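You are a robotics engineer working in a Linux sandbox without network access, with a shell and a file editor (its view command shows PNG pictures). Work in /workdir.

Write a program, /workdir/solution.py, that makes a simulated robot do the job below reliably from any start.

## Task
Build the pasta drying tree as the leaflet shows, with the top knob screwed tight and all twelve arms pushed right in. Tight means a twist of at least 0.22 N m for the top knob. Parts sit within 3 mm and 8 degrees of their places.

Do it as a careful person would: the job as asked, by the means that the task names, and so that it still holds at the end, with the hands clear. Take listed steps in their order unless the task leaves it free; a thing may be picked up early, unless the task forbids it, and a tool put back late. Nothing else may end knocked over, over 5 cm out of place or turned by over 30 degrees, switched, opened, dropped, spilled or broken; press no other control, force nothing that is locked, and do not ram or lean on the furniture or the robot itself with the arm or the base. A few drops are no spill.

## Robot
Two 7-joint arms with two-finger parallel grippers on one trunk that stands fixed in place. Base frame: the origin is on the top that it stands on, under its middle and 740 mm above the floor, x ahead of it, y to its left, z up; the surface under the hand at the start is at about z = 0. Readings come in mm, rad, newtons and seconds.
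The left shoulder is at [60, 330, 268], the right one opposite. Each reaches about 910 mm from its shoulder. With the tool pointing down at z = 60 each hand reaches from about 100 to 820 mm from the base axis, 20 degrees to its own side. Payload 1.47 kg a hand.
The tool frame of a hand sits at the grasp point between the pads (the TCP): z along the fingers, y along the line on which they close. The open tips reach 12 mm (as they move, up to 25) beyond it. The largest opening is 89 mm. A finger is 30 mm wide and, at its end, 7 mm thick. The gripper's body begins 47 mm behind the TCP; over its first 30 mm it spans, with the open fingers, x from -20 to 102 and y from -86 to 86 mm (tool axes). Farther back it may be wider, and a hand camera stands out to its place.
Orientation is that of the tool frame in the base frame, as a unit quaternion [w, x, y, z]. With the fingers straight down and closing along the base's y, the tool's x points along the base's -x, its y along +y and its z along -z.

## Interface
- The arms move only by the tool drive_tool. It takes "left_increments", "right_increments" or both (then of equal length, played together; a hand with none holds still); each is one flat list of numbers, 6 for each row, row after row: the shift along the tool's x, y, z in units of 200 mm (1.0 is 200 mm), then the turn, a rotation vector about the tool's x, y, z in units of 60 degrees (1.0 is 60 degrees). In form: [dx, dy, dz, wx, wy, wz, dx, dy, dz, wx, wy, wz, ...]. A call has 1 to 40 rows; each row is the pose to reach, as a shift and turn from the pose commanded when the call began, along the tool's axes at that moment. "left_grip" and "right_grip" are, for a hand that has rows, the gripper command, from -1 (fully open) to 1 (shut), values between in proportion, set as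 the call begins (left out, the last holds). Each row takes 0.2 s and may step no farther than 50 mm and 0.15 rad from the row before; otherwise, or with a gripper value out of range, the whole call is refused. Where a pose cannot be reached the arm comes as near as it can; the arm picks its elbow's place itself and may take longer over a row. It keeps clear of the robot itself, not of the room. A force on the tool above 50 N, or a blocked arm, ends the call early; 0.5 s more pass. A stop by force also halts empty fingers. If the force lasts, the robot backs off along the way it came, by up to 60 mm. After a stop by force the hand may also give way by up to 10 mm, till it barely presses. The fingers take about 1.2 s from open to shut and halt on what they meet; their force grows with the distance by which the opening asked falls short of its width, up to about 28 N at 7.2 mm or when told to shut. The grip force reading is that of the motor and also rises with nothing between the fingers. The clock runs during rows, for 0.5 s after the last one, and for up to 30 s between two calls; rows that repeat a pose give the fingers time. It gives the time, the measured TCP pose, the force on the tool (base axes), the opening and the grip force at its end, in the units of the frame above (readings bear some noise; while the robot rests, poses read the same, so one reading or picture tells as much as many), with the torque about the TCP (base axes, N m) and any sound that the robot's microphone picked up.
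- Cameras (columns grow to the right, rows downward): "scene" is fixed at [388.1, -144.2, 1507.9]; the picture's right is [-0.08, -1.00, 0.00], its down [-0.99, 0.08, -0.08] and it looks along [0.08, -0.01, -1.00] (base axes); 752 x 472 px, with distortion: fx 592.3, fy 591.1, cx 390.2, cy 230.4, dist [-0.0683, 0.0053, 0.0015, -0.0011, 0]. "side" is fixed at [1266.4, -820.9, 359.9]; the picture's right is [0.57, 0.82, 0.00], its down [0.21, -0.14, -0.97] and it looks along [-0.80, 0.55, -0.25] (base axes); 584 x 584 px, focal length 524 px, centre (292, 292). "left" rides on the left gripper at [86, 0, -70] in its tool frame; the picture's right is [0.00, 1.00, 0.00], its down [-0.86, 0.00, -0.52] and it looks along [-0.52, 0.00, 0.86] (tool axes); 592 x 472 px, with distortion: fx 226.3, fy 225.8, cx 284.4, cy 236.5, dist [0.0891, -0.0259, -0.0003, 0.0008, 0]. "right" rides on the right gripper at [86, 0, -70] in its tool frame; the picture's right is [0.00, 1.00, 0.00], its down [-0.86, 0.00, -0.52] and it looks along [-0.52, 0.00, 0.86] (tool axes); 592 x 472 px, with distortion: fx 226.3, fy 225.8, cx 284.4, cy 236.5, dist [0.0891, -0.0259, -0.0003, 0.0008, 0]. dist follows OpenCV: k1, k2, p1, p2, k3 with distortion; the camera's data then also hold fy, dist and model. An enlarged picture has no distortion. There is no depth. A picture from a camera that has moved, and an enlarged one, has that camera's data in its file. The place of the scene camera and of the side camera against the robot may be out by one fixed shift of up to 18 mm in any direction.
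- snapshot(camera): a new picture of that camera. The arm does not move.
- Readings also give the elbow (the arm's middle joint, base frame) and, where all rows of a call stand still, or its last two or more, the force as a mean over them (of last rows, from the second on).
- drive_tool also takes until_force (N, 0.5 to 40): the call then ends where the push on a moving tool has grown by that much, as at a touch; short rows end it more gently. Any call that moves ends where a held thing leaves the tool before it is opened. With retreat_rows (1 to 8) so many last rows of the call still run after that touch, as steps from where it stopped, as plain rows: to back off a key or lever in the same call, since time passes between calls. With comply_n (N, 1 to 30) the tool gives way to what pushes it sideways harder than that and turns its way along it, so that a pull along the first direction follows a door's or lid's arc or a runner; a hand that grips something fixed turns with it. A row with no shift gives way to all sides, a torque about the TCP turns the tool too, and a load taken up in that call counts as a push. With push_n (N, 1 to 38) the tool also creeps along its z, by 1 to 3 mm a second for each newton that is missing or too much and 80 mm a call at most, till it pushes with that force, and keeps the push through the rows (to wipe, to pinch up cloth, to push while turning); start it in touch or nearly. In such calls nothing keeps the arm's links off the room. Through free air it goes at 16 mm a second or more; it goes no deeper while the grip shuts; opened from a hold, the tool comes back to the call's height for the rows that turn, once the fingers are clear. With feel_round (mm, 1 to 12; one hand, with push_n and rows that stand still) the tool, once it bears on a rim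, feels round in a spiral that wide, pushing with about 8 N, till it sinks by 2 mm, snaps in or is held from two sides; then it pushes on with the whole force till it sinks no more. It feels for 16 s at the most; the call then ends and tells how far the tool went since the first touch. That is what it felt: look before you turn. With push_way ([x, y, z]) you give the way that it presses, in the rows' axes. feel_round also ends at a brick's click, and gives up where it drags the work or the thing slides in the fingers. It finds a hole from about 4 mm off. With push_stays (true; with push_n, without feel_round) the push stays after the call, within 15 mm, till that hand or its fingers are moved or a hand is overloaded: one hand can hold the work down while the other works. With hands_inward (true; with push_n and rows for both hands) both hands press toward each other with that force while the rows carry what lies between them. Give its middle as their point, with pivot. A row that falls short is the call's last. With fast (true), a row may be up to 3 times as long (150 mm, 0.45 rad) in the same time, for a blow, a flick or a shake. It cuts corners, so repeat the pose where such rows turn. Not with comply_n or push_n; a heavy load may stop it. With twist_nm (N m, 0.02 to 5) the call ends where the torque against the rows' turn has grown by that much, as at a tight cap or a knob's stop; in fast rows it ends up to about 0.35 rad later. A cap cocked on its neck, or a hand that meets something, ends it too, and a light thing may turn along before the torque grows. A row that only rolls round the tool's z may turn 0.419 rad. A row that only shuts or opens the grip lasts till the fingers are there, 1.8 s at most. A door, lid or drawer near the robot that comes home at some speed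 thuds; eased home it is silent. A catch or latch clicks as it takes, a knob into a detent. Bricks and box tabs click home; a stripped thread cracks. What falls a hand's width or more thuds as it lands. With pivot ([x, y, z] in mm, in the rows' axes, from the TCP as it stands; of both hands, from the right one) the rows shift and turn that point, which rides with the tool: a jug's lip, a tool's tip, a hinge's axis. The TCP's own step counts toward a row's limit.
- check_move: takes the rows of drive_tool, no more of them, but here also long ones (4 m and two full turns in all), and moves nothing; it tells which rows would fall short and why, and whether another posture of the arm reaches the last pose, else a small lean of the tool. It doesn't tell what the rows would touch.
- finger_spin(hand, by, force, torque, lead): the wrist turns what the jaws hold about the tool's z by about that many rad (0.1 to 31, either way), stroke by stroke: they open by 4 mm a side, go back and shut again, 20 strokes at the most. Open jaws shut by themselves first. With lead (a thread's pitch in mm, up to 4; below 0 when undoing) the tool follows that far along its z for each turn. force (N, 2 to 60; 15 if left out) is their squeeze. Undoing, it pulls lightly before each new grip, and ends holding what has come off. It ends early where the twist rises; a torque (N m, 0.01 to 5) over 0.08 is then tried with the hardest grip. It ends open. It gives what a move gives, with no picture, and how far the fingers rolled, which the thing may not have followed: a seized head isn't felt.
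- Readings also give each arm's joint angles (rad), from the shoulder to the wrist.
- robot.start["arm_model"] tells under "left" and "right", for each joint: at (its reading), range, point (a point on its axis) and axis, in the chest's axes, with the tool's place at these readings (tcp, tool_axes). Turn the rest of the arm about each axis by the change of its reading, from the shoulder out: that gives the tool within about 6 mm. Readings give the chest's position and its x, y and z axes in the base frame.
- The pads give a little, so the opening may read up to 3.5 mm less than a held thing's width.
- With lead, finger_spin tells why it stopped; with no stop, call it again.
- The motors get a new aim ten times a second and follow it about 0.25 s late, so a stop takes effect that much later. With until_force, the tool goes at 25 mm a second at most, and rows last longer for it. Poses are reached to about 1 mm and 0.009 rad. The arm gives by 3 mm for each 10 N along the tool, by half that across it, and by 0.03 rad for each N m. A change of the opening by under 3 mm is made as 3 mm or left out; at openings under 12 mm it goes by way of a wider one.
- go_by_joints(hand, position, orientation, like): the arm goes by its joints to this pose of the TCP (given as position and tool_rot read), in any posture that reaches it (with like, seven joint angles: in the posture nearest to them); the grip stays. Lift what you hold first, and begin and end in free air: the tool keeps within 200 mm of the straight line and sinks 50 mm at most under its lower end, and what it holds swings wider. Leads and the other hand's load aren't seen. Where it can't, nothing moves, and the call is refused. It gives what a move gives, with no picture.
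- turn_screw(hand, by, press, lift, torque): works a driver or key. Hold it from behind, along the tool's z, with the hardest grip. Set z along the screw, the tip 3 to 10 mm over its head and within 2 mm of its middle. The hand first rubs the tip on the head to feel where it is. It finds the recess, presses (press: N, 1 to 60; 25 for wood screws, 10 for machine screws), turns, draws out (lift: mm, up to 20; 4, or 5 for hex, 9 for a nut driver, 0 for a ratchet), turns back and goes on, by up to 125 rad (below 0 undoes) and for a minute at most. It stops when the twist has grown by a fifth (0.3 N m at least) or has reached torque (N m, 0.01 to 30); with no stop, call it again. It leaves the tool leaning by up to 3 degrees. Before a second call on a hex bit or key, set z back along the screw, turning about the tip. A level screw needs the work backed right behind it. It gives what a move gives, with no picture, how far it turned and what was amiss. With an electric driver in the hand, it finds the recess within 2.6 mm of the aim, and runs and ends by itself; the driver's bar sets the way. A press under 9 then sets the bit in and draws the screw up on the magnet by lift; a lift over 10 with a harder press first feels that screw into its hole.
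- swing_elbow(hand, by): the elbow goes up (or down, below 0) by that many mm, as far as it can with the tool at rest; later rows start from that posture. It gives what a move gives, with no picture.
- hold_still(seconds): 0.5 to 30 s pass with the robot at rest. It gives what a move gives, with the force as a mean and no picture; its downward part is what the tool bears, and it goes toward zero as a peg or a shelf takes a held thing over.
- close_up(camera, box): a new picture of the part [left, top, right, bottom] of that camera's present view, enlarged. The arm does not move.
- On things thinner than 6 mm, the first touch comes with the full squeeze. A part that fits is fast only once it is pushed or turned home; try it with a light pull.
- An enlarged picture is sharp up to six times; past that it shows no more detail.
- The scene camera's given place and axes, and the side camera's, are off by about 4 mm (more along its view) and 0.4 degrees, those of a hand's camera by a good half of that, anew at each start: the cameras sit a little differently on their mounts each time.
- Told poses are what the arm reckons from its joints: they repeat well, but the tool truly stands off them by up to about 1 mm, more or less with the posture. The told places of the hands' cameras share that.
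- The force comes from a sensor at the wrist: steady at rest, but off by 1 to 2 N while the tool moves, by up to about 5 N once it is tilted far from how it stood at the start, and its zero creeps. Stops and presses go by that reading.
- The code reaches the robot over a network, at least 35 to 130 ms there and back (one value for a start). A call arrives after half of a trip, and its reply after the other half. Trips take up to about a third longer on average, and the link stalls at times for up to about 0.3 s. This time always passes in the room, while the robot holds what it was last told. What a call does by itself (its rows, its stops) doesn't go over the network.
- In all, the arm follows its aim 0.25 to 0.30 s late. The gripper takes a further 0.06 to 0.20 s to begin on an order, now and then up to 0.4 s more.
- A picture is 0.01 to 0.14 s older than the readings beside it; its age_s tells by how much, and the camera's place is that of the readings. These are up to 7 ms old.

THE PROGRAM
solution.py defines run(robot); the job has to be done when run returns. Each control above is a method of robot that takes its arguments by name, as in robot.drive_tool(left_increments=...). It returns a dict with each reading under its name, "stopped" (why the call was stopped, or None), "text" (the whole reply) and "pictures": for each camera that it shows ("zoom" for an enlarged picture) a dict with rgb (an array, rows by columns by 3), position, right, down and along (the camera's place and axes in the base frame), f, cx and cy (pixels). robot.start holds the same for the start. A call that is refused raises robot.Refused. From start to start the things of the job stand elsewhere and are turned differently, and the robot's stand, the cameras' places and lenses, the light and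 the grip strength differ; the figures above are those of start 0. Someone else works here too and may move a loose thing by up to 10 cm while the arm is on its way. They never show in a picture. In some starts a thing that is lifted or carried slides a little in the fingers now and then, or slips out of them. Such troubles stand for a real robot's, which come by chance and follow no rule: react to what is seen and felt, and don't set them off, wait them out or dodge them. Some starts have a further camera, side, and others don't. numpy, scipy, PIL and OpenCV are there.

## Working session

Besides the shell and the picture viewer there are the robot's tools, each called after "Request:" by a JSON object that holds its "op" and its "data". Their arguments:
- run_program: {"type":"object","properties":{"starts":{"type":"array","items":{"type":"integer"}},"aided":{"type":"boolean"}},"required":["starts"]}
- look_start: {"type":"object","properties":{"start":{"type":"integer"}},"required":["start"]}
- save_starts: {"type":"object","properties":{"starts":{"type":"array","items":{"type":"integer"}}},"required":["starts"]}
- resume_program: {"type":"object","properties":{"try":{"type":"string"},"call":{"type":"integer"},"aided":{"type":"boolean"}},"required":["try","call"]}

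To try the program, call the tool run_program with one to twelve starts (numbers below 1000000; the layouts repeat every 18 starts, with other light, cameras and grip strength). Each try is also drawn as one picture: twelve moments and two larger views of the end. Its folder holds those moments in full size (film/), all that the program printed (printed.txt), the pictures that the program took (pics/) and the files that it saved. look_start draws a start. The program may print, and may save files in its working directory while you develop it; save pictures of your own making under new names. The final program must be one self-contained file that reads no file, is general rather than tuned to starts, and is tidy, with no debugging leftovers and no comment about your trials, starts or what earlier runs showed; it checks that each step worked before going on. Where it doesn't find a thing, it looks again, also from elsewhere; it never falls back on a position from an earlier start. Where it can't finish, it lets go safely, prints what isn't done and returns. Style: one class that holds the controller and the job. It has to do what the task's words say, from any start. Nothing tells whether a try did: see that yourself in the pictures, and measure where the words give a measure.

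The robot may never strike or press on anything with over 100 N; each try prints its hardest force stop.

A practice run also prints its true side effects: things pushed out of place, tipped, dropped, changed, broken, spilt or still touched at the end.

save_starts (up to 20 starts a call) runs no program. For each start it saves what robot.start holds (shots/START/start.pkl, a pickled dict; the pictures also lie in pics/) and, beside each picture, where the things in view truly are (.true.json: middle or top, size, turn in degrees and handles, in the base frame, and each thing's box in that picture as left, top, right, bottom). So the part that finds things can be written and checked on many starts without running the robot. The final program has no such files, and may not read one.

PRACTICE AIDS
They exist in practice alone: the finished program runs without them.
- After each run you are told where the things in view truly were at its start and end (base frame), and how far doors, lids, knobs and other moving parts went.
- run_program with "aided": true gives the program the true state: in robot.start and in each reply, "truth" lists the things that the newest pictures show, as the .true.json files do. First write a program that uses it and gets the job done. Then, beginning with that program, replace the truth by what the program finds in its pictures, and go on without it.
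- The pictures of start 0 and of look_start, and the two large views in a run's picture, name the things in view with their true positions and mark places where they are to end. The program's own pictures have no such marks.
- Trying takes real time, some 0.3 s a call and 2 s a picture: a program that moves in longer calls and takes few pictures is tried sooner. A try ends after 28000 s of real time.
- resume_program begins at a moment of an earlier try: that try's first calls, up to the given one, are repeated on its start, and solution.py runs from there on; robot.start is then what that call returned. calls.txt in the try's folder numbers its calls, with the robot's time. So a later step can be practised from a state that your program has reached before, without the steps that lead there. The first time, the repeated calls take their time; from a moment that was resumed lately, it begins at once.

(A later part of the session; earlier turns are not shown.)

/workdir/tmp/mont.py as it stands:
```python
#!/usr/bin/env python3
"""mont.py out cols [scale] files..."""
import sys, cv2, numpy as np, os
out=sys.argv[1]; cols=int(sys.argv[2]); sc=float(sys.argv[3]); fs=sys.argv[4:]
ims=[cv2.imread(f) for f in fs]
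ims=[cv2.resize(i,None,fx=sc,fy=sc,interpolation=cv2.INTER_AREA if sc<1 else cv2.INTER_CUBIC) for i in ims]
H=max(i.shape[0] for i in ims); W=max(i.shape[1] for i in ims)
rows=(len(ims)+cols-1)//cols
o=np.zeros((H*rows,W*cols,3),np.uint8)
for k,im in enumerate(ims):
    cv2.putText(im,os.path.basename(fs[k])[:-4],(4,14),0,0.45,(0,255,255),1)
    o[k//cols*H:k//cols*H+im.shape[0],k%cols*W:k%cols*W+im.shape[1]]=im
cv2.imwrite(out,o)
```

View /workdir/tmp/a.png

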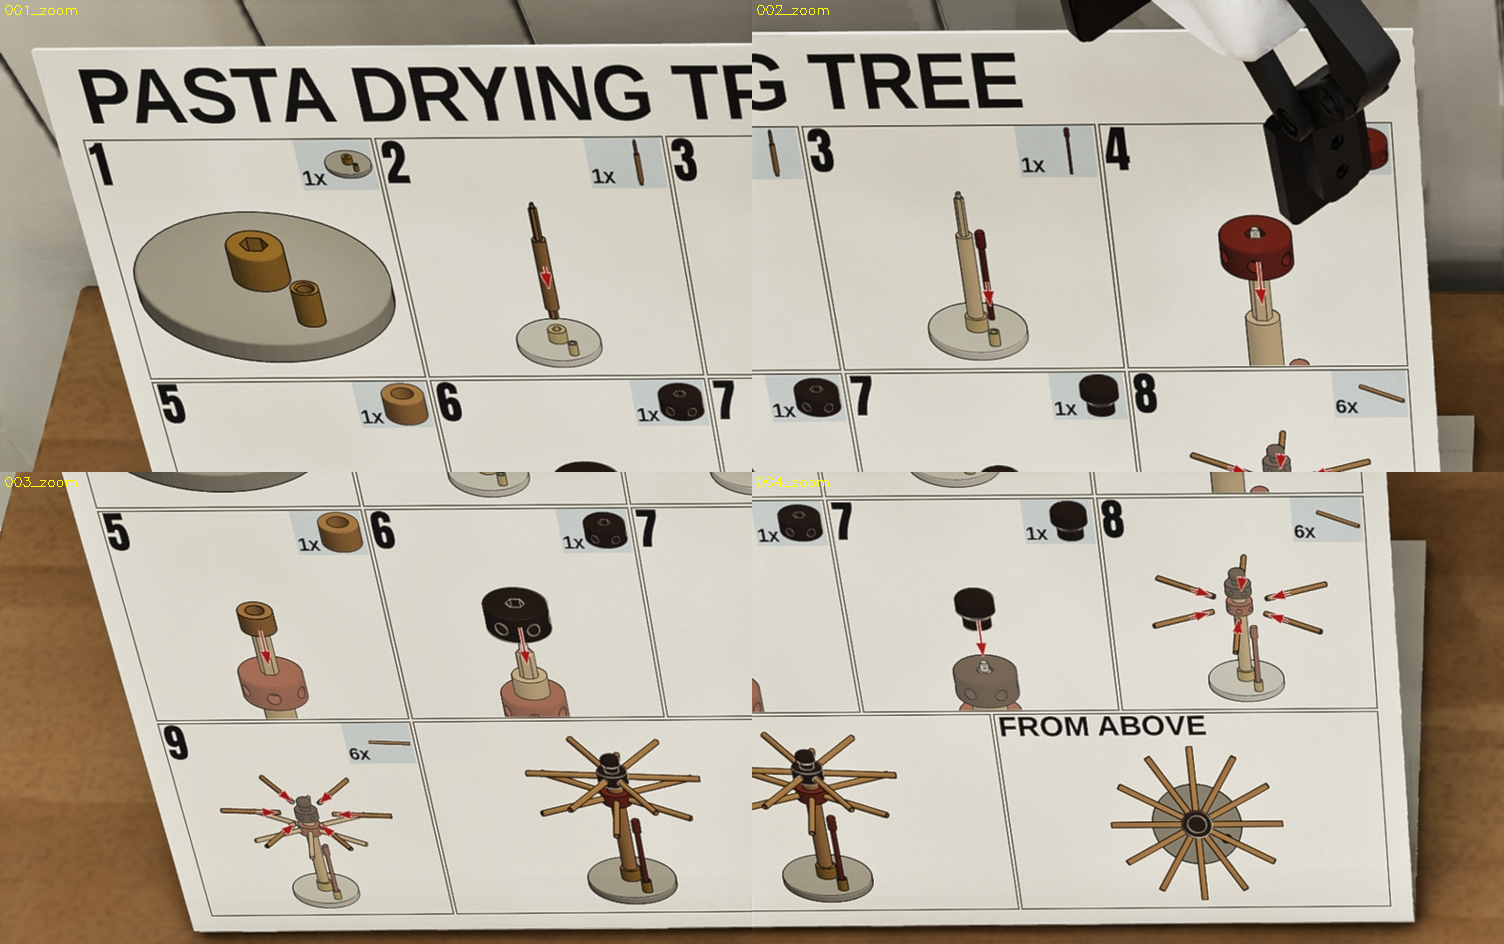

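View /workdir/runs/002_start12/film.png

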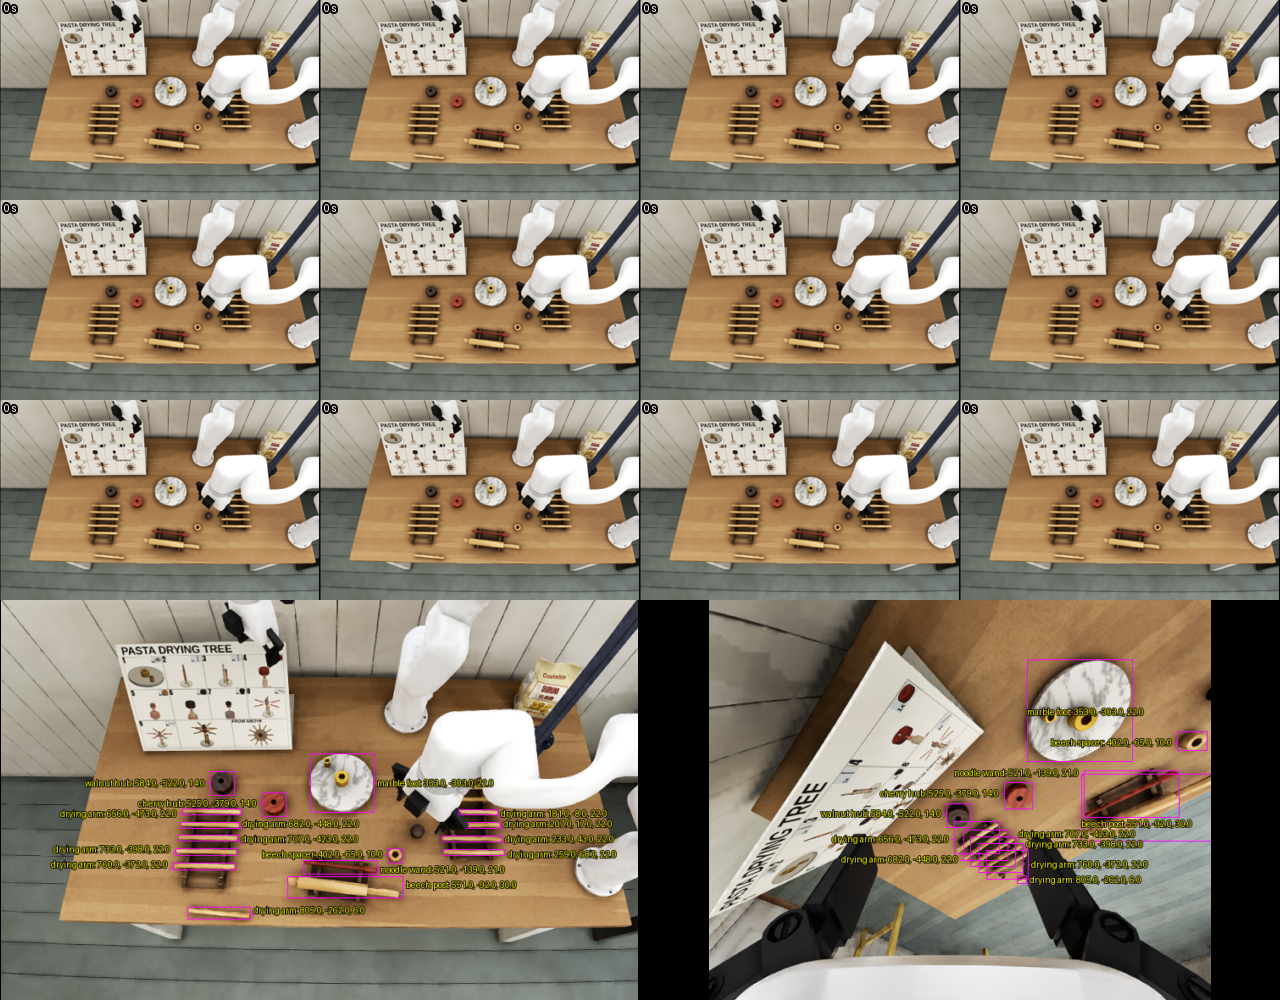

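```bash
cd /workdir; mkdir -p dev; cat > dev/lib.py <<'E'
import numpy as np, cv2, pickle, time
from scipy.spatial.transform import Rotation as Rot
def q2R(q): return Rot.from_quat([q[1],q[2],q[3],q[0]]).as_matrix()
def R2q(R):
    x,y,z,w=Rot.from_matrix(R).as_quat(); return [w,x,y,z]
def rv(v): return Rot.from_rotvec(v).as_matrix()
def unit(v): v=np.asarray(v,float); return v/np.linalg.norm(v)
def down(xdeg,tilt=0):
    """tool down, tool x pointing to heading xdeg; tilt leans z toward +x (deg)"""
    a=np.radians(xdeg); x=np.array([np.cos(a),np.sin(a),0]); z=np.array([0,0,-1.]); 
    return np.c_[x,np.cross(z,x),z]@rv([0,np.radians(tilt),0])
def proj(p,P):
    P=np.atleast_2d(P)-p['position']
    x=P@p['right']/(P@p['along']); y=P@p['down']/(P@p['along'])
    if 'dist' in p:
        k1,k2,p1,p2,k3=p['dist']; r=x*x+y*y; s=1+k1*r+k2*r*r+k3*r**3
        x,y=x*s+2*p1*x*y+p2*(r+2*x*x), y*s+p1*(r+2*y*y)+2*p2*x*y
    return np.c_[p['cx']+p['f']*x,p['cy']+p.get('fy',p['f'])*y]
class Bot:
    def __init__(s,robot):
        s.r=robot; s.last=robot.start; s.cmd={h:s.pose(h) for h in('left','right')}
        s.pics=dict(robot.start.get('pictures',{})); s.n=0
    def pose(s,h): return np.array(s.last[h+'_position']),q2R(s.last[h+'_tool_rot'])
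    def call(s,name,**k):
        t=time.time(); r=getattr(s.r,name)(**k); s.n+=1
        if 'left_position' in r: s.last=r
        s.pics.update(r.get('pictures') or {})
        s.dt=time.time()-t
        return r
    def rows(s,h,poses,step=40,ang=0.13):
        p0,R0=s.cmd[h]; out=[]; pp,Rp=p0,R0
        for p,R in poses:
            p=np.asarray(p,float); w=Rot.from_matrix(Rp.T@R).as_rotvec()
            n=max(1,int(np.ceil(max(np.linalg.norm(p-pp)/step,np.linalg.norm(w)/ang))))
            for i in range(1,n+1): out.append((pp+(p-pp)*i/n,Rp@rv(w*i/n)))
            pp,Rp=p,R
        return out
    def flat(s,h,rows):
        p0,R0=s.cmd[h]
        return [float(v) for p,R in rows for v in np.r_[R0.T@(p-p0)/200,Rot.from_matrix(R0.T@R).as_rotvec()/(np.pi/3)]]
    def move(s,h,p,R=None,grip=None,step=40,ang=0.13,hold=0,verbose=True,**k):
        R=s.cmd[h][1] if R is None else R
        rows=s.rows(h,[(p,R)],step,ang); rows+= [rows[-1]]*hold
        while rows:
            part,rows=rows[:40],rows[40:]
            kw={h+'_increments':s.flat(h,part)}
            if grip is not None: kw[h+'_grip']=grip
            r=s.call('drive_tool',**kw,**k)
            s.cmd[h]=part[-1]
            if r['stopped'] or k: 
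                s.cmd[h]=s.pose(h)
                if r['stopped']: break
        if verbose: s.show(h,r,p)
        return r
    def show(s,h,r,p=None):
        print(s.n,f"{s.dt:.1f}s t={r['t']}",h,r[h+'_position'],'aim',None if p is None else np.round(p,1),'F',r[h+'_force'],'T',r[h+'_torque'],'op',r[h+'_opening'],r[h+'_grasp_force'],'q',r[h+'_joint angles'],r['stopped'],[l for l in r['text'].split('\n') if not l.startswith(('left_','right_','chest','t:'))],flush=True)
    def joints(s,h,p,R,like=None):
        k={} if like is None else {'like':[float(v) for v in like]}
        r=s.call('go_by_joints',hand=h,position=[float(v) for v in p],orientation=[float(v) for v in R2q(R)],**k)
        s.cmd[h]=s.pose(h); s.show(h,r,p); return r
    def snap(s,c): return s.call('snapshot',camera=c)['pictures'][c]
    def cam(s,c):
        p=dict(s.pics[c])
        if c in('left','right'):
            t,R=s.pose(c); a=np.radians(31.2)
            p.update(position=t+R@[86,0,-70],right=R@[0,1,0],down=R@[-np.cos(a),0,-np.sin(a)],along=R@[-np.sin(a),0,np.cos(a)])
        return p
    def zoom(s,c,P,r):
        p=s.cam(c); u=proj(p,P)[0]; d=(np.asarray(P)-p['position'])@p['along']; h=r*p['f']/d
        H,W=p['rgb'].shape[:2]; w=h*W/H
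        box=[max(0,u[0]-w),max(0,u[1]-h),min(W,u[0]+w),min(H,u[1]+h)]
        r=s.call('close_up',camera=c,box=[float(b) for b in box]); print(s.n,f'{s.dt:.1f}s zoom',c,np.round(box),r['text'])
        return r['pictures']['zoom']
E
cat > solution.py <<'E'
import sys; sys.path.insert(0,'/workdir/dev')
from lib import *
def run(robot):
    b=Bot(robot)
    print(robot.start.keys()); print(robot.start.get('truth'))
    def look(h,P,xdeg,tilt,dist,r):
        R=down(xdeg,tilt); P=np.array(P,float)
        ray=R@unit([-0.25,0,1]); p=P-dist*ray-R@[86,0,-70]
        b.move(h,b.cmd[h][0]*[1,1,0]+[0,0,max(200,p[2])]); b.move(h,[p[0],p[1],max(200,p[2])],R); r_=b.move(h,p,R)
        print(list(r_['pictures']))
        b.zoom(h,P,r)
    look('right',[353,-303,30],180,14,200,100)
    b.zoom('right',[353,-303,44],35)
    look('right',[525,-379,28],180,14,170,40)
    look('right',[584,-522,28],180,14,170,40)
    look('right',[525,-379,14],180,-35,170,40)
    look('right',[707,-423,22],180,14,230,130)
    b.move('right',[400,-450,300],down(180))
    look('left',[402,-65,20],180,14,160,30)
    look('left',[330,-70,20],180,14,160,60)
    look('left',[540,-110,30],219,14,250,150)
    look('left',[540,-110,30],129,14,250,130)
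    a=np.radians(129); d=np.array([np.cos(a),np.sin(a),0])
    look('left',np.array([551,-92,30])+d*110,219,14,170,45)
    look('left',np.array([551,-92,30])-d*110,219,14,170,45)
    look('left',np.array([521,-139,21])+d*70,219,14,170,35)
    look('left',np.array([521,-139,21])-d*70,219,14,170,35)
    b.snap('left')
    b.zoom('side',[540,-110,30],150)
    b.zoom('side',[353,-303,30],100)
E
```

```text
(no output)
```

Request:
{"op": "run_program", "data": {"starts": [12], "aided": true}}

```text
start 12: the program crashed; ended at 54 s after 46 calls; force stops 0; side effects: none; picture: runs/003_start12/film.png
truly, at the start (base frame, mm): marble foot middle [353.0, -303.0, 22.0], turned -66.0 degrees; beech post middle [551.0, -92.0, 30.0], turned 39.0 degrees; noodle wand middle [521.0, -139.0, 21.0], turned 39.0 degrees; beech spacer middle [402.0, -65.0, 10.0], turned -24.0 degrees; cherry hub middle [525.0, -379.0, 14.0], turned -145.0 degrees; drying arm middle [805.0, -262.0, 6.0], turned 131.0 degrees; drying arm middle [760.0, -372.0, 22.0], turned 134.0 degrees; drying arm middle [733.0, -398.0, 22.0], turned 134.0 degrees; drying arm middle [707.0, -423.0, 22.0], turned 134.0 degrees; drying arm middle [682.0, -448.0, 22.0], turned 134.0 degrees; drying arm middle [656.0, -473.0, 22.0], turned 134.0 degrees; walnut hub middle [584.0, -522.0, 14.0], turned -37.0 degrees; drying arm middle [259.0, 68.0, 22.0], turned 135.0 degrees; drying arm middle [233.0, 43.0, 22.0], turned 135.0 degrees; drying arm middle [207.0, 17.0, 22.0], turned 135.0 degrees; drying arm middle [181.0, -8.0, 22.0], turned 135.0 degrees
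truly, at the end (base frame, mm): marble foot middle [353.0, -303.0, 22.0], turned -66.0 degrees; beech post middle [551.0, -92.0, 30.0], turned 39.0 degrees; noodle wand middle [521.0, -139.0, 21.0], turned 39.0 degrees; beech spacer middle [402.0, -65.0, 10.0], turned -24.0 degrees; cherry hub middle [525.0, -379.0, 14.0], turned -145.0 degrees; drying arm middle [805.0, -262.0, 6.0], turned 131.0 degrees; drying arm middle [760.0, -372.0, 22.0], turned 134.0 degrees; drying arm middle [733.0, -398.0, 22.0], turned 134.0 degrees; drying arm middle [707.0, -423.0, 22.0], turned 134.0 degrees; drying arm middle [682.0, -448.0, 22.0], turned 134.0 degrees; drying arm middle [656.0, -473.0, 22.0], turned 134.0 degrees; walnut hub middle [584.0, -522.0, 14.0], turned -37.0 degrees; drying arm middle [259.0, 68.0, 22.0], turned 135.0 degrees; drying arm middle [233.0, 43.0, 22.0], turned 135.0 degrees; drying arm middle [207.0, 17.0, 22.0], turned 135.0 degrees; drying arm middle [181.0, -8.0, 22.0], turned 135.0 degrees
0.01] op 88.8 0.0 q [0.545, 1.084, 0.154, 0.459, 0.077, 1.724, -2.072] None ["left joints allow a turn about the tool's z of: [1.047, -5.236]"]
40 2.2s t=48.1 left [385.4, -81.0, 199.4] aim [533.4  35.3 200. ] F [-0.3, 0.0, 0.1] T [-0.01, -0.04, 0.01] op 88.8 0.0 q [0.782, 0.054, 0.101, 2.142, 0.082, 0.707, -0.3] None ["left joints allow a turn about the tool's z of: [2.618, -3.316]"]
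41 1.0s t=49.3 left [385.7, -81.7, 110.8] aim [533.4  35.3 111.3] F [0.0, -0.2, 0.5] T [0.03, 0.01, 0.0] op 88.8 0.1 q [0.777, 0.211, 0.113, 2.229, 0.08, 0.466, -0.314] None ["left joints allow a turn about the tool's z of: [3.491, -4.014]"]
[]
42 0.6s zoom left [ 71. 232. 205. 339.] 4.53 times; it has an f, cx and cy of its own
43 0.9s t=50.6 left [384.5, -81.0, 198.6] aim [533.4  35.3 200. ] F [0.2, 0.0, 0.0] T [0.01, 0.03, 0.0] op 88.8 0.0 q [0.763, 0.056, 0.122, 2.14, 0.08, 0.71, -0.302] None ["left joints allow a turn about the tool's z of: [2.618, -3.316]"]
44 1.2s t=52.4 left [584.6, 11.9, 200.0] aim [ 671.8 -135.7  200. ] F [-0.1, 0.2, 0.4] T [-0.01, -0.01, 0.01] op 88.8 0.1 q [0.552, 0.365, -0.058, 1.709, 0.216, 0.881, -0.756] None ["left joints allow a turn about the tool's z of: [2.443, -4.014]"]
45 0.8s t=53.6 left [584.8, 12.2, 110.9] aim [ 671.8 -135.7  111.3] F [0.1, 0.0, 0.2] T [0.01, 0.02, 0.0] op 88.8 0.0 q [0.534, 0.48, -0.026, 1.808, 0.251, 0.67, -0.803] None ["left joints allow a turn about the tool's z of: [2.967, -4.189]"]
[]
Traceback (most recent call last):
  File "solution.py", line 25, in run
    look('left',np.array([551,-92,30])-d*110,219,14,170,45)
    ~~~~^^^^^^^^^^^^^^^^^^^^^^^^^^^^^^^^^^^^^^^^^^^^^^^^^^^
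  File "solution.py", line 11, in look
    b.zoom(h,P,r)
    ~~~~~~^^^^^^^
  File "/workdir/dev/lib.py", line 72, in zoom
    r=s.call('close_up',camera=c,box=[float(b) for b in box]); print(s.n,f'{s.dt:.1f}s zoom',c,np.round(box),r['text'])
  File "/workdir/dev/lib.py", line 25, in call
    t=time.time(); r=getattr(s.r,name)(**k); s.n+=1
                     ~~~~~~~~~~~~~~~~~^^^^^
Refused: -0.6205477531656669 is not a number from 0 to 472
```

```bash
cd /workdir; cut -c1-260 runs/003_start12/printed.txt | sed -n '1p;3,70p' | grep -v '^\[\]'; ls runs/003_start12/pics
```

```text
dict_keys(['stopped', 'text', 't', 'left_position', 'left_tool_rot', 'left_force', 'left_torque', 'left_opening', 'left_grasp_force', 'left_joint angles', 'left_elbow', 'right_position', 'right_tool_rot', 'right_force', 'right_torque', 'right_opening', 'right_
1 1.1s t=1.4 right [376.3, -542.4, 199.6] aim [ 376.3 -542.2  200. ] F [-0.5, 0.0, -0.1] T [0.0, -0.09, 0.01] op 88.8 0.2 q [-0.923, -0.276, 0.316, 2.398, 0.098, 1.011, 2.466] None ["right joints allow a turn about the tool's z of: [1.396, -5.76]"]
2 1.5s t=3.4 right [419.6, -302.9, 200.0] aim [ 419.4 -303.   200. ] F [-0.4, -0.4, 0.1] T [0.07, -0.06, -0.02] op 88.8 0.0 q [-0.853, -0.215, 0.873, 2.238, 0.162, 1.297, 3.065] None ["right joints allow a turn about the tool's z of: [0.0, -6.109]"]
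3 0.8s t=4.6 right [419.6, -303.0, 141.7] aim [ 419.4 -303.   141.3] F [-0.6, -0.3, 0.2] T [0.05, -0.09, -0.01] op 88.8 0.0 q [-1.182, -0.169, 1.222, 2.334, 0.176, 1.121, 3.061] None ["right joints allow a turn about the tool's z of: [0.524, -6.109]"]
4 0.6s zoom right [137.  48. 433. 284.] 2.06 times; it has an f, cx and cy of its own
5 0.5s zoom right [229. 121. 341. 210.] 5.34 times; it has an f, cx and cy of its own
6 0.7s t=5.8 right [419.2, -302.8, 199.9] aim [ 419.4 -303.   200. ] F [0.0, -0.2, 0.7] T [0.03, -0.05, -0.01] op 88.8 0.0 q [-1.094, -0.318, 1.079, 2.238, 0.267, 1.314, 2.969] None ["right joints allow a turn about the tool's z of: [0.698, -6.109]"]
7 2.1s t=8.4 right [591.7, -379.0, 200.6] aim [ 591.4 -379.   200. ] F [-0.2, -0.4, 0.0] T [0.06, -0.04, -0.02] op 88.8 0.0 q [-2.489, -0.677, 2.108, 1.48, 0.485, 1.541, 2.726] None ["right joints allow a turn about the tool's z of: [0.524, -5.934]"]
8 0.8s t=9.6 right [591.0, -379.4, 109.7] aim [ 591.4 -379.   109.3] F [-0.6, -0.3, 0.0] T [0.05, -0.09, -0.01] op 88.8 0.1 q [-2.491, -0.78, 2.164, 1.611, 0.576, 1.354, 2.681] None ["right joints allow a turn about the tool's z of: [0.524, -5.934]"]
9 0.5s zoom right [216. 112. 355. 223.] 4.29 times; it has an f, cx and cy of its own
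10 1.2s t=11.6 right [591.7, -378.8, 199.0] aim [ 591.4 -379.   200. ] F [-0.1, -0.4, 0.4] T [0.06, -0.03, -0.02] op 88.8 0.0 q [-2.478, -0.689, 2.091, 1.482, 0.499, 1.545, 2.717] None ["right joints allow a turn about the tool's z of: [0.524, -5.934]"]
11 1.5s t=13.8 right [651.2, -521.6, 200.5] aim [ 650.4 -522.   200. ] F [-0.6, -0.8, 0.1] T [0.11, -0.09, -0.04] op 88.8 0.0 q [-3.063, -1.009, 2.213, 0.805, 0.616, 1.784, 2.592] None ["right joints allow a turn about the tool's z of: [0.524, -5.585]"]
12 1.3s t=15.8 right [649.8, -522.2, 109.1] aim [ 650.4 -522.   109.3] F [-0.6, -0.1, -0.1] T [0.03, -0.09, -0.01] op 88.8 0.1 q [-2.957, -1.073, 2.187, 1.049, 0.677, 1.566, 2.534] None ["right joints allow a turn about the tool's z of: [0.524, -5.585]"]
13 0.5s zoom right [215. 111. 355. 223.] 4.27 times; it has an f, cx and cy of its own
14 0.8s t=17.2 right [650.1, -522.4, 199.8] aim [ 650.4 -522.   200. ] F [-0.3, -0.7, -0.2] T [0.1, -0.04, -0.02] op 88.8 0.1 q [-3.04, -1.026, 2.147, 0.817, 0.667, 1.792, 2.569] None ["right joints allow a turn about the tool's z of: [0.524, -5.585]"]
15 2.2s t=20.0 right [507.5, -379.0, 199.7] aim [ 507.2 -379.   200. ] F [0.4, -0.1, -0.9] T [0.02, -0.03, 0.01] op 88.8 0.0 q [-1.112, -0.559, 1.04, 2.602, 1.267, 0.485, 2.089] None ["right joints allow a turn about the tool's z of: [1.047, -6.283]"]
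16 1.1s t=21.5 right [508.2, -379.1, 118.1] aim [ 507.2 -379.   117.4] F [0.1, -0.3, -1.0] T [0.02, -0.07, 0.02] op 88.8 0.1 q [-1.173, 0.047, 1.26, 2.489, 1.866, -0.093, 1.316] None ["right joints allow a turn about the tool's z of: [3.142, -4.538]"]
17 0.6s zoom right [215. 108. 355. 220.] 4.25 times; it has an f, cx and cy of its own
18 0.9s t=23.0 right [507.7, -378.5, 200.2] aim [ 507.2 -379.   200. ] F [-0.1, 0.1, -1.1] T [-0.01, -0.11, -0.01] op 88.8 0.0 q [-1.089, -0.541, 1.023, 2.602, 1.243, 0.469, 2.105] None ["right joints allow a turn about the tool's z of: [1.047, -6.283]"]
19 2.1s t=25.6 right [727.5, -415.5, 199.3] aim [ 773.4 -423.   200. ] F [-0.4, -0.4, 0.3] T [0.06, -0.07, -0.01] op 88.8 0.1 q [-3.051, -1.141, 2.21, 0.492, 0.794, 1.77, 2.84] None ['right hand out of reach, approached as far as the arm can: row 6 (row 6: joi
20 1.0s t=27.2 right [732.6, -415.6, 163.8] aim [ 773.4 -423.   163.3] F [-0.2, -0.2, 0.1] T [0.02, -0.04, 0.0] op 88.8 0.0 q [-2.991, -1.157, 2.189, 0.616, 0.81, 1.681, 2.803] None ["right joints allow a turn about the tool's z of: [0.175, -5.934]"]
21 0.5s zoom right [110.  55. 444. 321.] 1.85 times; it has an f, cx and cy of its own
22 1.7s t=30.0 right [342.8, -441.8, 243.3] aim [ 400 -450  300] F [-0.2, -0.5, 0.2] T [0.08, -0.02, 0.01] op 88.8 0.0 q [-1.354, -0.988, 0.698, 2.59, 0.705, 1.358, 2.112] None ["right joints allow a turn about the tool's z of: [1.222, -6.283]"]
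23 1.0s t=31.2 left [387.1, -57.0, 199.5] aim [387.4 -56.9 200. ] F [-0.3, 0.2, 0.2] T [-0.03, -0.04, 0.01] op 88.8 0.1 q [0.658, 0.152, 0.222, 1.943, -0.038, 1.051, -2.244] None ["left joints allow a turn about the tool's z of: [0.873, -5.236]"]
24 0.9s t=32.4 left [468.6, -64.9, 200.6] aim [468.4 -65.  200. ] F [0.2, -0.1, 0.3] T [0.0, 0.02, -0.01] op 88.8 0.1 q [0.555, 0.52, 0.201, 1.403, 0.068, 1.408, -2.424] None ["left joints allow a turn about the tool's z of: [0.698, -5.76]"]
25 0.8s t=33.6 left [468.3, -65.1, 91.2] aim [468.4 -65.   91.3] F [0.1, 0.0, 0.4] T [0.0, 0.01, 0.0] op 88.8 0.0 q [0.546, 0.627, 0.208, 1.56, 0.047, 1.15, -2.44] None ["left joints allow a turn about the tool's z of: [1.222, -5.934]"]
26 0.7s zoom left [229. 122. 340. 211.] 5.35 times; it has an f, cx and cy of its own
27 0.9s t=34.8 left [468.0, -64.7, 199.4] aim [468.4 -65.  200. ] F [0.0, 0.2, -0.2] T [-0.02, 0.01, 0.0] op 88.8 0.0 q [0.56, 0.518, 0.194, 1.41, 0.07, 1.403, -2.424] None ["left joints allow a turn about the tool's z of: [0.698, -5.76]"]
28 0.7s t=35.8 left [396.1, -69.9, 200.2] aim [396.4 -70.  200. ] F [0.1, 0.3, 0.4] T [-0.04, -0.01, 0.02] op 88.8 0.2 q [0.592, 0.337, 0.239, 1.682, 0.103, 1.299, -2.354] None ["left joints allow a turn about the tool's z of: [0.698, -5.585]"]
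29 1.3s t=37.2 left [396.1, -69.8, 91.0] aim [396.4 -70.   91.3] F [-0.1, 0.5, 0.0] T [-0.06, -0.01, 0.02] op 88.8 0.0 q [0.588, 0.471, 0.244, 1.819, 0.08, 1.035, -2.374] None ["left joints allow a turn about the tool's z of: [1.396, -5.934]"]
30 0.6s zoom left [173.  78. 396. 256.] 2.71 times; it has an f, cx and cy of its own
31 0.8s t=38.5 left [396.0, -69.9, 200.2] aim [396.4 -70.  200. ] F [-0.2, 0.4, -0.3] T [-0.07, -0.02, 0.02] op 88.8 0.1 q [0.6, 0.337, 0.23, 1.681, 0.108, 1.3, -2.358] None ["left joints allow a turn about the tool's z of: [0.698, -5.585]"]
32 1.4s t=40.3 left [591.6, -68.8, 200.4] aim [591.6 -68.2 200. ] F [0.0, 0.2, 0.5] T [-0.02, -0.02, 0.0] op 88.8 0.0 q [0.511, 0.857, 0.103, 0.867, 0.155, 1.496, -1.894] None ["left joints allow a turn about the tool's z of: [1.222, -5.061]"]
33 0.5s t=41.1 left [591.3, -68.6, 191.8] aim [591.6 -68.2 191.3] F [0.0, 0.2, 0.1] T [-0.03, 0.0, 0.01] op 88.8 0.1 q [0.511, 0.85, 0.103, 0.904, 0.155, 1.466, -1.899] None ["left joints allow a turn about the tool's z of: [1.222, -5.236]"]
34 0.8s zoom left [107.  25. 463. 308.] 1.74 times; it has an f, cx and cy of its own
35 0.6s t=41.9 left [591.1, -68.5, 200.0] aim [591.6 -68.2 200. ] F [-0.1, -0.2, 0.1] T [0.03, -0.02, 0.0] op 88.8 0.1 q [0.511, 0.85, 0.105, 0.881, 0.154, 1.487, -1.895] None ["left joints allow a turn about the tool's z of: [1.222, -5.061]"]
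36 0.9s t=43.2 left [588.2, -81.5, 199.8] aim [ 581.8 -161.6  200. ] F [-0.1, 0.3, 0.8] T [-0.02, -0.03, 0.01] op 88.8 0.0 q [0.548, 1.082, 0.14, 0.457, 0.091, 1.724, -2.075] None ['left hand out of reach, approached as far as the arm can: row 3 (row 3: the ar
37 0.5s t=44.0 left [587.7, -81.5, 189.9] aim [ 581.8 -161.6  191.3] F [0.1, 0.1, 0.2] T [-0.02, 0.01, 0.01] op 88.8 0.1 q [0.538, 1.04, 0.154, 0.565, 0.082, 1.665, -2.079] None ["left joints allow a turn about the tool's z of: [1.047, -5.236]"]
38 0.6s zoom left [126.  55. 432. 300.] 2.01 times; it has an f, cx and cy of its own
39 0.6s t=44.9 left [587.9, -81.3, 199.1] aim [ 581.8 -161.6  200. ] F [0.1, -0.1, 0.3] T [0.03, -0.01, -0.01] op 88.8 0.0 q [0.545, 1.084, 0.154, 0.459, 0.077, 1.724, -2.072] None ["left joints allow a turn about the tool's z of: [1.047, -5.236]"]
40 2.2s t=48.1 left [385.4, -81.0, 199.4] aim [533.4  35.3 200. ] F [-0.3, 0.0, 0.1] T [-0.01, -0.04, 0.01] op 88.8 0.0 q [0.782, 0.054, 0.101, 2.142, 0.082, 0.707, -0.3] None ["left joints allow a turn about the tool's z of: [2.618, -3.316]"]
41 1.0s t=49.3 left [385.7, -81.7, 110.8] aim [533.4  35.3 111.3] F [0.0, -0.2, 0.5] T [0.03, 0.01, 0.0] op 88.8 0.1 q [0.777, 0.211, 0.113, 2.229, 0.08, 0.466, -0.314] None ["left joints allow a turn about the tool's z of: [3.491, -4.014]"]
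42 0.6s zoom left [ 71. 232. 205. 339.] 4.53 times; it has an f, cx and cy of its own
43 0.9s t=50.6 left [384.5, -81.0, 198.6] aim [533.4  35.3 200. ] F [0.2, 0.0, 0.0] T [0.01, 0.03, 0.0] op 88.8 0.0 q [0.763, 0.056, 0.122, 2.14, 0.08, 0.71, -0.302] None ["left joints allow a turn about the tool's z of: [2.618, -3.316]"]
44 1.2s t=52.4 left [584.6, 11.9, 200.0] aim [ 671.8 -135.7  200. ] F [-0.1, 0.2, 0.4] T [-0.01, -0.01, 0.01] op 88.8 0.1 q [0.552, 0.365, -0.058, 1.709, 0.216, 0.881, -0.756] None ["left joints allow a turn about the tool's z of: [2.443, -4.014]"]
45 0.8s t=53.6 left [584.8, 12.2, 110.9] aim [ 671.8 -135.7  111.3] F [0.1, 0.0, 0.2] T [0.01, 0.02, 0.0] op 88.8 0.0 q [0.534, 0.48, -0.026, 1.808, 0.251, 0.67, -0.803] None ["left joints allow a turn about the tool's z of: [2.967, -4.189]"]
Traceback (most recent call last):
  File "solution.py", line 25, in run
    look('left',np.array([551,-92,30])-d*110,219,14,170,45)
    ~~~~^^^^^^^^^^^^^^^^^^^^^^^^^^^^^^^^^^^^^^^^^^^^^^^^^^^
  File "solution.py", line 11, in look
    b.zoom(h,P,r)
    ~~~~~~^^^^^^^
  File "/workdir/dev/lib.py", line 72, in zoom
000_left.json
000_left.png
000_right.json
000_right.png
000_scene.json
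000_scene.png
000_side.json
000_side.png
004_zoom.json
004_zoom.png
005_zoom.json
005_zoom.png
010_zoom.json
010_zoom.png
015_zoom.json
015_zoom.png
020_zoom.json
020_zoom.png
025_zoom.json
025_zoom.png
031_zoom.json
031_zoom.png
036_zoom.json
036_zoom.png
041_zoom.json
041_zoom.png
045_zoom.json
045_zoom.png
050_zoom.json
050_zoom.png
```

```bash
cd /workdir; python3 tmp/mont.py tmp/a.png 3 1 runs/003_start12/pics/0{04,05,10,15,20,25,31,36,41}_zoom.png; grep -o "out of reach.*" runs/003_start12/printed.txt; sed -n 2p runs/003_start12/printed.txt | cut -c1-600
```

```text
out of reach, approached as far as the arm can: row 6 (row 6: joint 1 at its end (1 is at the shoulder); short by 9.0 mm and 0.035 rad)', "right joints allow a turn about the tool's z of: [0.175, -5.76]"]
out of reach, approached as far as the arm can: row 3 (row 3: the arm is stretched; short by 9.0 mm and 0.122 rad)', "left joints allow a turn about the tool's z of: [1.047, -5.236]"]
[{'name': 'marble foot', 'centre': [353.0, -303.0, 22.0], 'size': [170.0, 170.0, 44.0], 'yaw': -66.0, 'tilt': 0, 'foot_top_z': [0.0, 44.0]}, {'name': 'beech post', 'centre': [551.0, -92.0, 30.0], 'size': [28.0, 28.0, 275.0], 'yaw': 39.0, 'tilt': 90, 'foot_top_z': [15.0, 45.0]}, {'name': 'noodle wand', 'centre': [521.0, -139.0, 21.0], 'size': [16.0, 16.0, 180.0], 'yaw': 39.0, 'tilt': 90, 'foot_top_z': [12.0, 30.0]}, {'name': 'beech spacer', 'centre': [402.0, -65.0, 10.0], 'size': [32.0, 30.0, 20.0], 'yaw': -24.0, 'tilt': 0, 'foot_top_z': [0.0, 20.0]}, {'name': 'cherry hub', 'centre': [525.0, -3
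```

View /workdir/tmp/a.png

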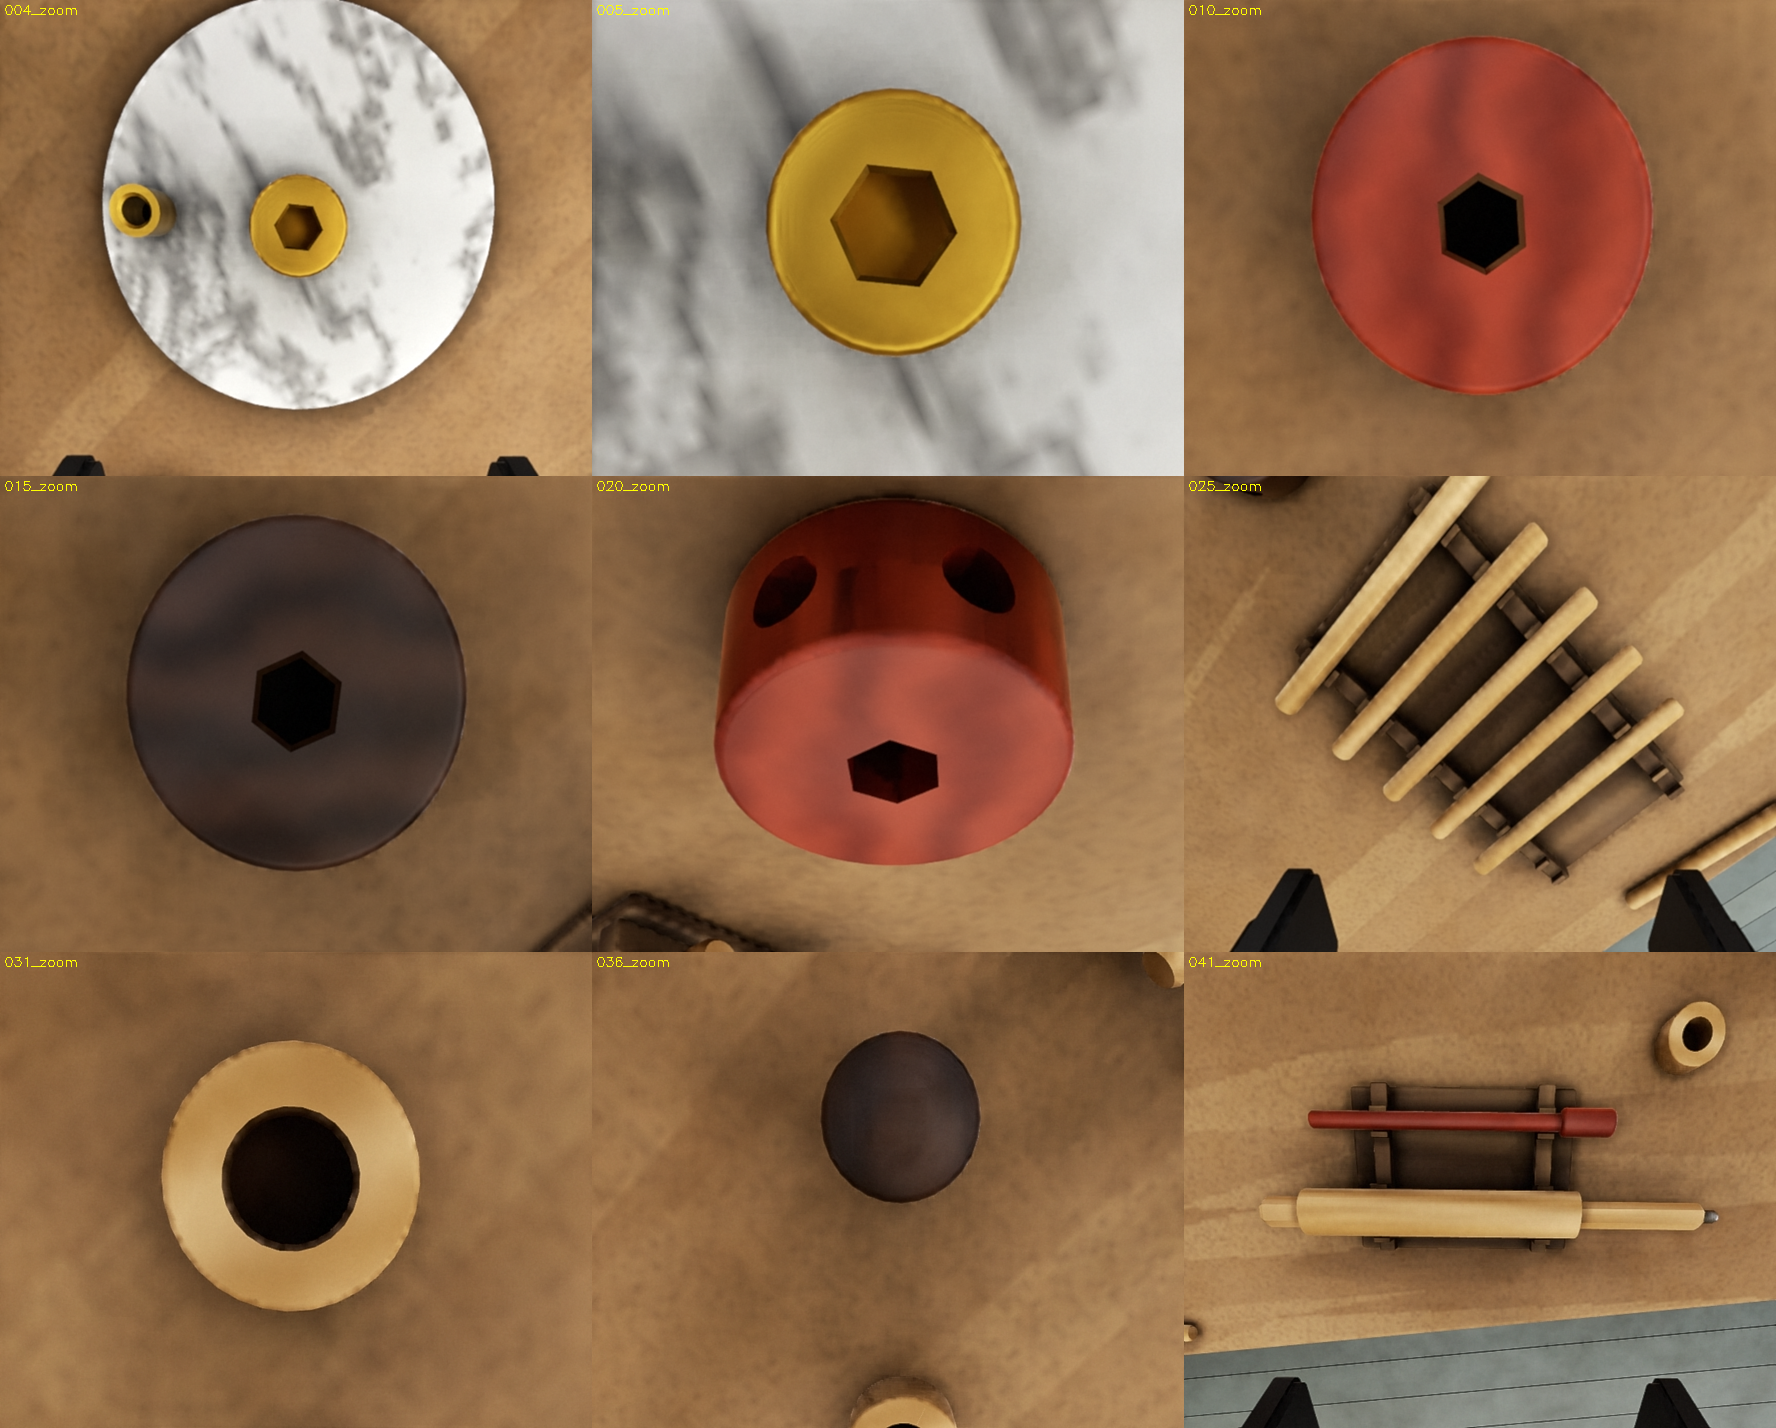

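```bash
cd /workdir; python3 tmp/mont.py tmp/a.png 3 1 shots/{1,2,9,17,12,5}/pics/000_side.png; python3 - <<'E'
import pickle,numpy as np
np.set_printoptions(precision=2,suppress=True,linewidth=200)
from scipy.spatial.transform import Rotation as Rot
for i in (0,3,9):
  d=pickle.load(open(f'/workdir/shots/{i}/start.pkl','rb'))
  for h in ('left','right'):
    m=d['arm_model'][h]; P=np.array(m['point']+[m['tcp']]); A=np.array(m['axis']); T=np.array(m['tool_axes'])
    for j in range(7):
        R=Rot.from_rotvec(-A[j]/np.linalg.norm(A[j])*m['at'][j]).as_matrix()
        P[j+1:]=(P[j+1:]-P[j])@R.T+P[j]; A[j+1:]=A[j+1:]@R.T; T=T@R.T
    print(i,h,(P-P[0]).round(1).tolist(),A.round(2).tolist(),T.round(3).tolist())
E
```

```text
0 left [[0.0, 0.0, 0.0], [0.0, 0.0, 0.0], [-0.0, -0.0, 293.1], [52.5, 0.0, 293.0], [-25.0, -0.0, 635.5], [-25.0, -0.0, 635.5], [-101.0, -0.0, 732.6], [-101.0, -0.0, 882.4]] [[0.0, 0.0, -1.0], [-0.0, 1.0, 0.0], [-0.0, 0.0, -1.0], [-0.0, 1.0, -0.0], [0.0, 0.0, -1.0], [-0.0, 1.0, 0.0], [-0.0, 0.0, -1.0]] [[-1.0, -0.0, 0.0], [0.0, -1.0, -0.0], [0.0, -0.0, 1.0]]
0 right [[0.0, 0.0, 0.0], [0.0, 0.0, 0.0], [-0.0, 0.0, 293.0], [52.5, 0.0, 293.0], [-25.0, -0.0, 635.5], [-25.0, -0.0, 635.5], [-100.9, -0.1, 732.5], [-100.9, -0.1, 882.3]] [[0.0, 0.0, 1.0], [-0.0, 1.0, 0.0], [0.0, 0.0, 1.0], [-0.0, 1.0, 0.0], [-0.0, -0.0, 1.0], [-0.0, 1.0, 0.0], [-0.0, -0.0, 1.0]] [[-1.0, -0.0, -0.0], [0.0, -1.0, -0.0], [-0.0, -0.0, 1.0]]
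3 left [[0.0, 0.0, 0.0], [0.0, 0.0, 0.0], [-0.0, -0.0, 293.0], [52.5, -0.0, 293.0], [-25.1, -0.1, 635.5], [-25.1, -0.1, 635.5], [-101.1, -0.1, 732.5], [-101.1, -0.1, 882.3]] [[0.0, 0.0, -1.0], [0.0, 1.0, 0.0], [0.0, 0.0, -1.0], [0.0, 1.0, -0.0], [0.0, 0.0, -1.0], [-0.0, 1.0, 0.0], [0.0, 0.0, -1.0]] [[-1.0, -0.0, -0.0], [0.0, -1.0, -0.0], [-0.0, -0.0, 1.0]]
3 right [[0.0, 0.0, 0.0], [0.0, 0.0, 0.0], [-0.0, 0.1, 293.0], [52.4, -0.0, 293.0], [-25.1, -0.0, 635.5], [-25.1, -0.0, 635.5], [-101.2, 0.0, 732.5], [-101.2, -0.1, 882.3]] [[0.0, 0.0, 1.0], [-0.0, 1.0, 0.0], [-0.0, -0.0, 1.0], [-0.0, 1.0, -0.0], [-0.0, 0.0, 1.0], [-0.0, 1.0, -0.0], [-0.0, 0.0, 1.0]] [[-1.0, -0.0, -0.0], [0.0, -1.0, 0.0], [-0.0, 0.0, 1.0]]
9 left [[0.0, 0.0, 0.0], [0.0, 0.0, 0.0], [-0.1, 0.0, 293.1], [52.5, -0.0, 293.1], [-25.1, 0.1, 635.6], [-25.1, 0.1, 635.6], [-101.1, 0.0, 732.6], [-101.0, -0.0, 882.4]] [[0.0, 0.0, -1.0], [0.0, 1.0, 0.0], [0.0, 0.0, -1.0], [0.0, 1.0, -0.0], [-0.0, -0.0, -1.0], [0.0, 1.0, -0.0], [-0.0, -0.0, -1.0]] [[-1.0, 0.0, 0.0], [-0.0, -1.0, 0.0], [0.0, 0.0, 1.0]]
9 right [[0.0, 0.0, 0.0], [0.0, 0.0, 0.0], [-0.0, -0.0, 293.0], [52.5, 0.0, 293.1], [-25.0, 0.0, 635.6], [-25.0, 0.0, 635.6], [-101.0, -0.1, 732.6], [-101.0, -0.1, 882.4]] [[0.0, 0.0, 1.0], [-0.0, 1.0, 0.0], [-0.0, 0.0, 1.0], [-0.0, 1.0, 0.0], [0.0, -0.0, 1.0], [-0.0, 1.0, 0.0], [0.0, -0.0, 1.0]] [[-1.0, -0.0, 0.0], [0.0, -1.0, -0.0], [0.0, -0.0, 1.0]]
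```

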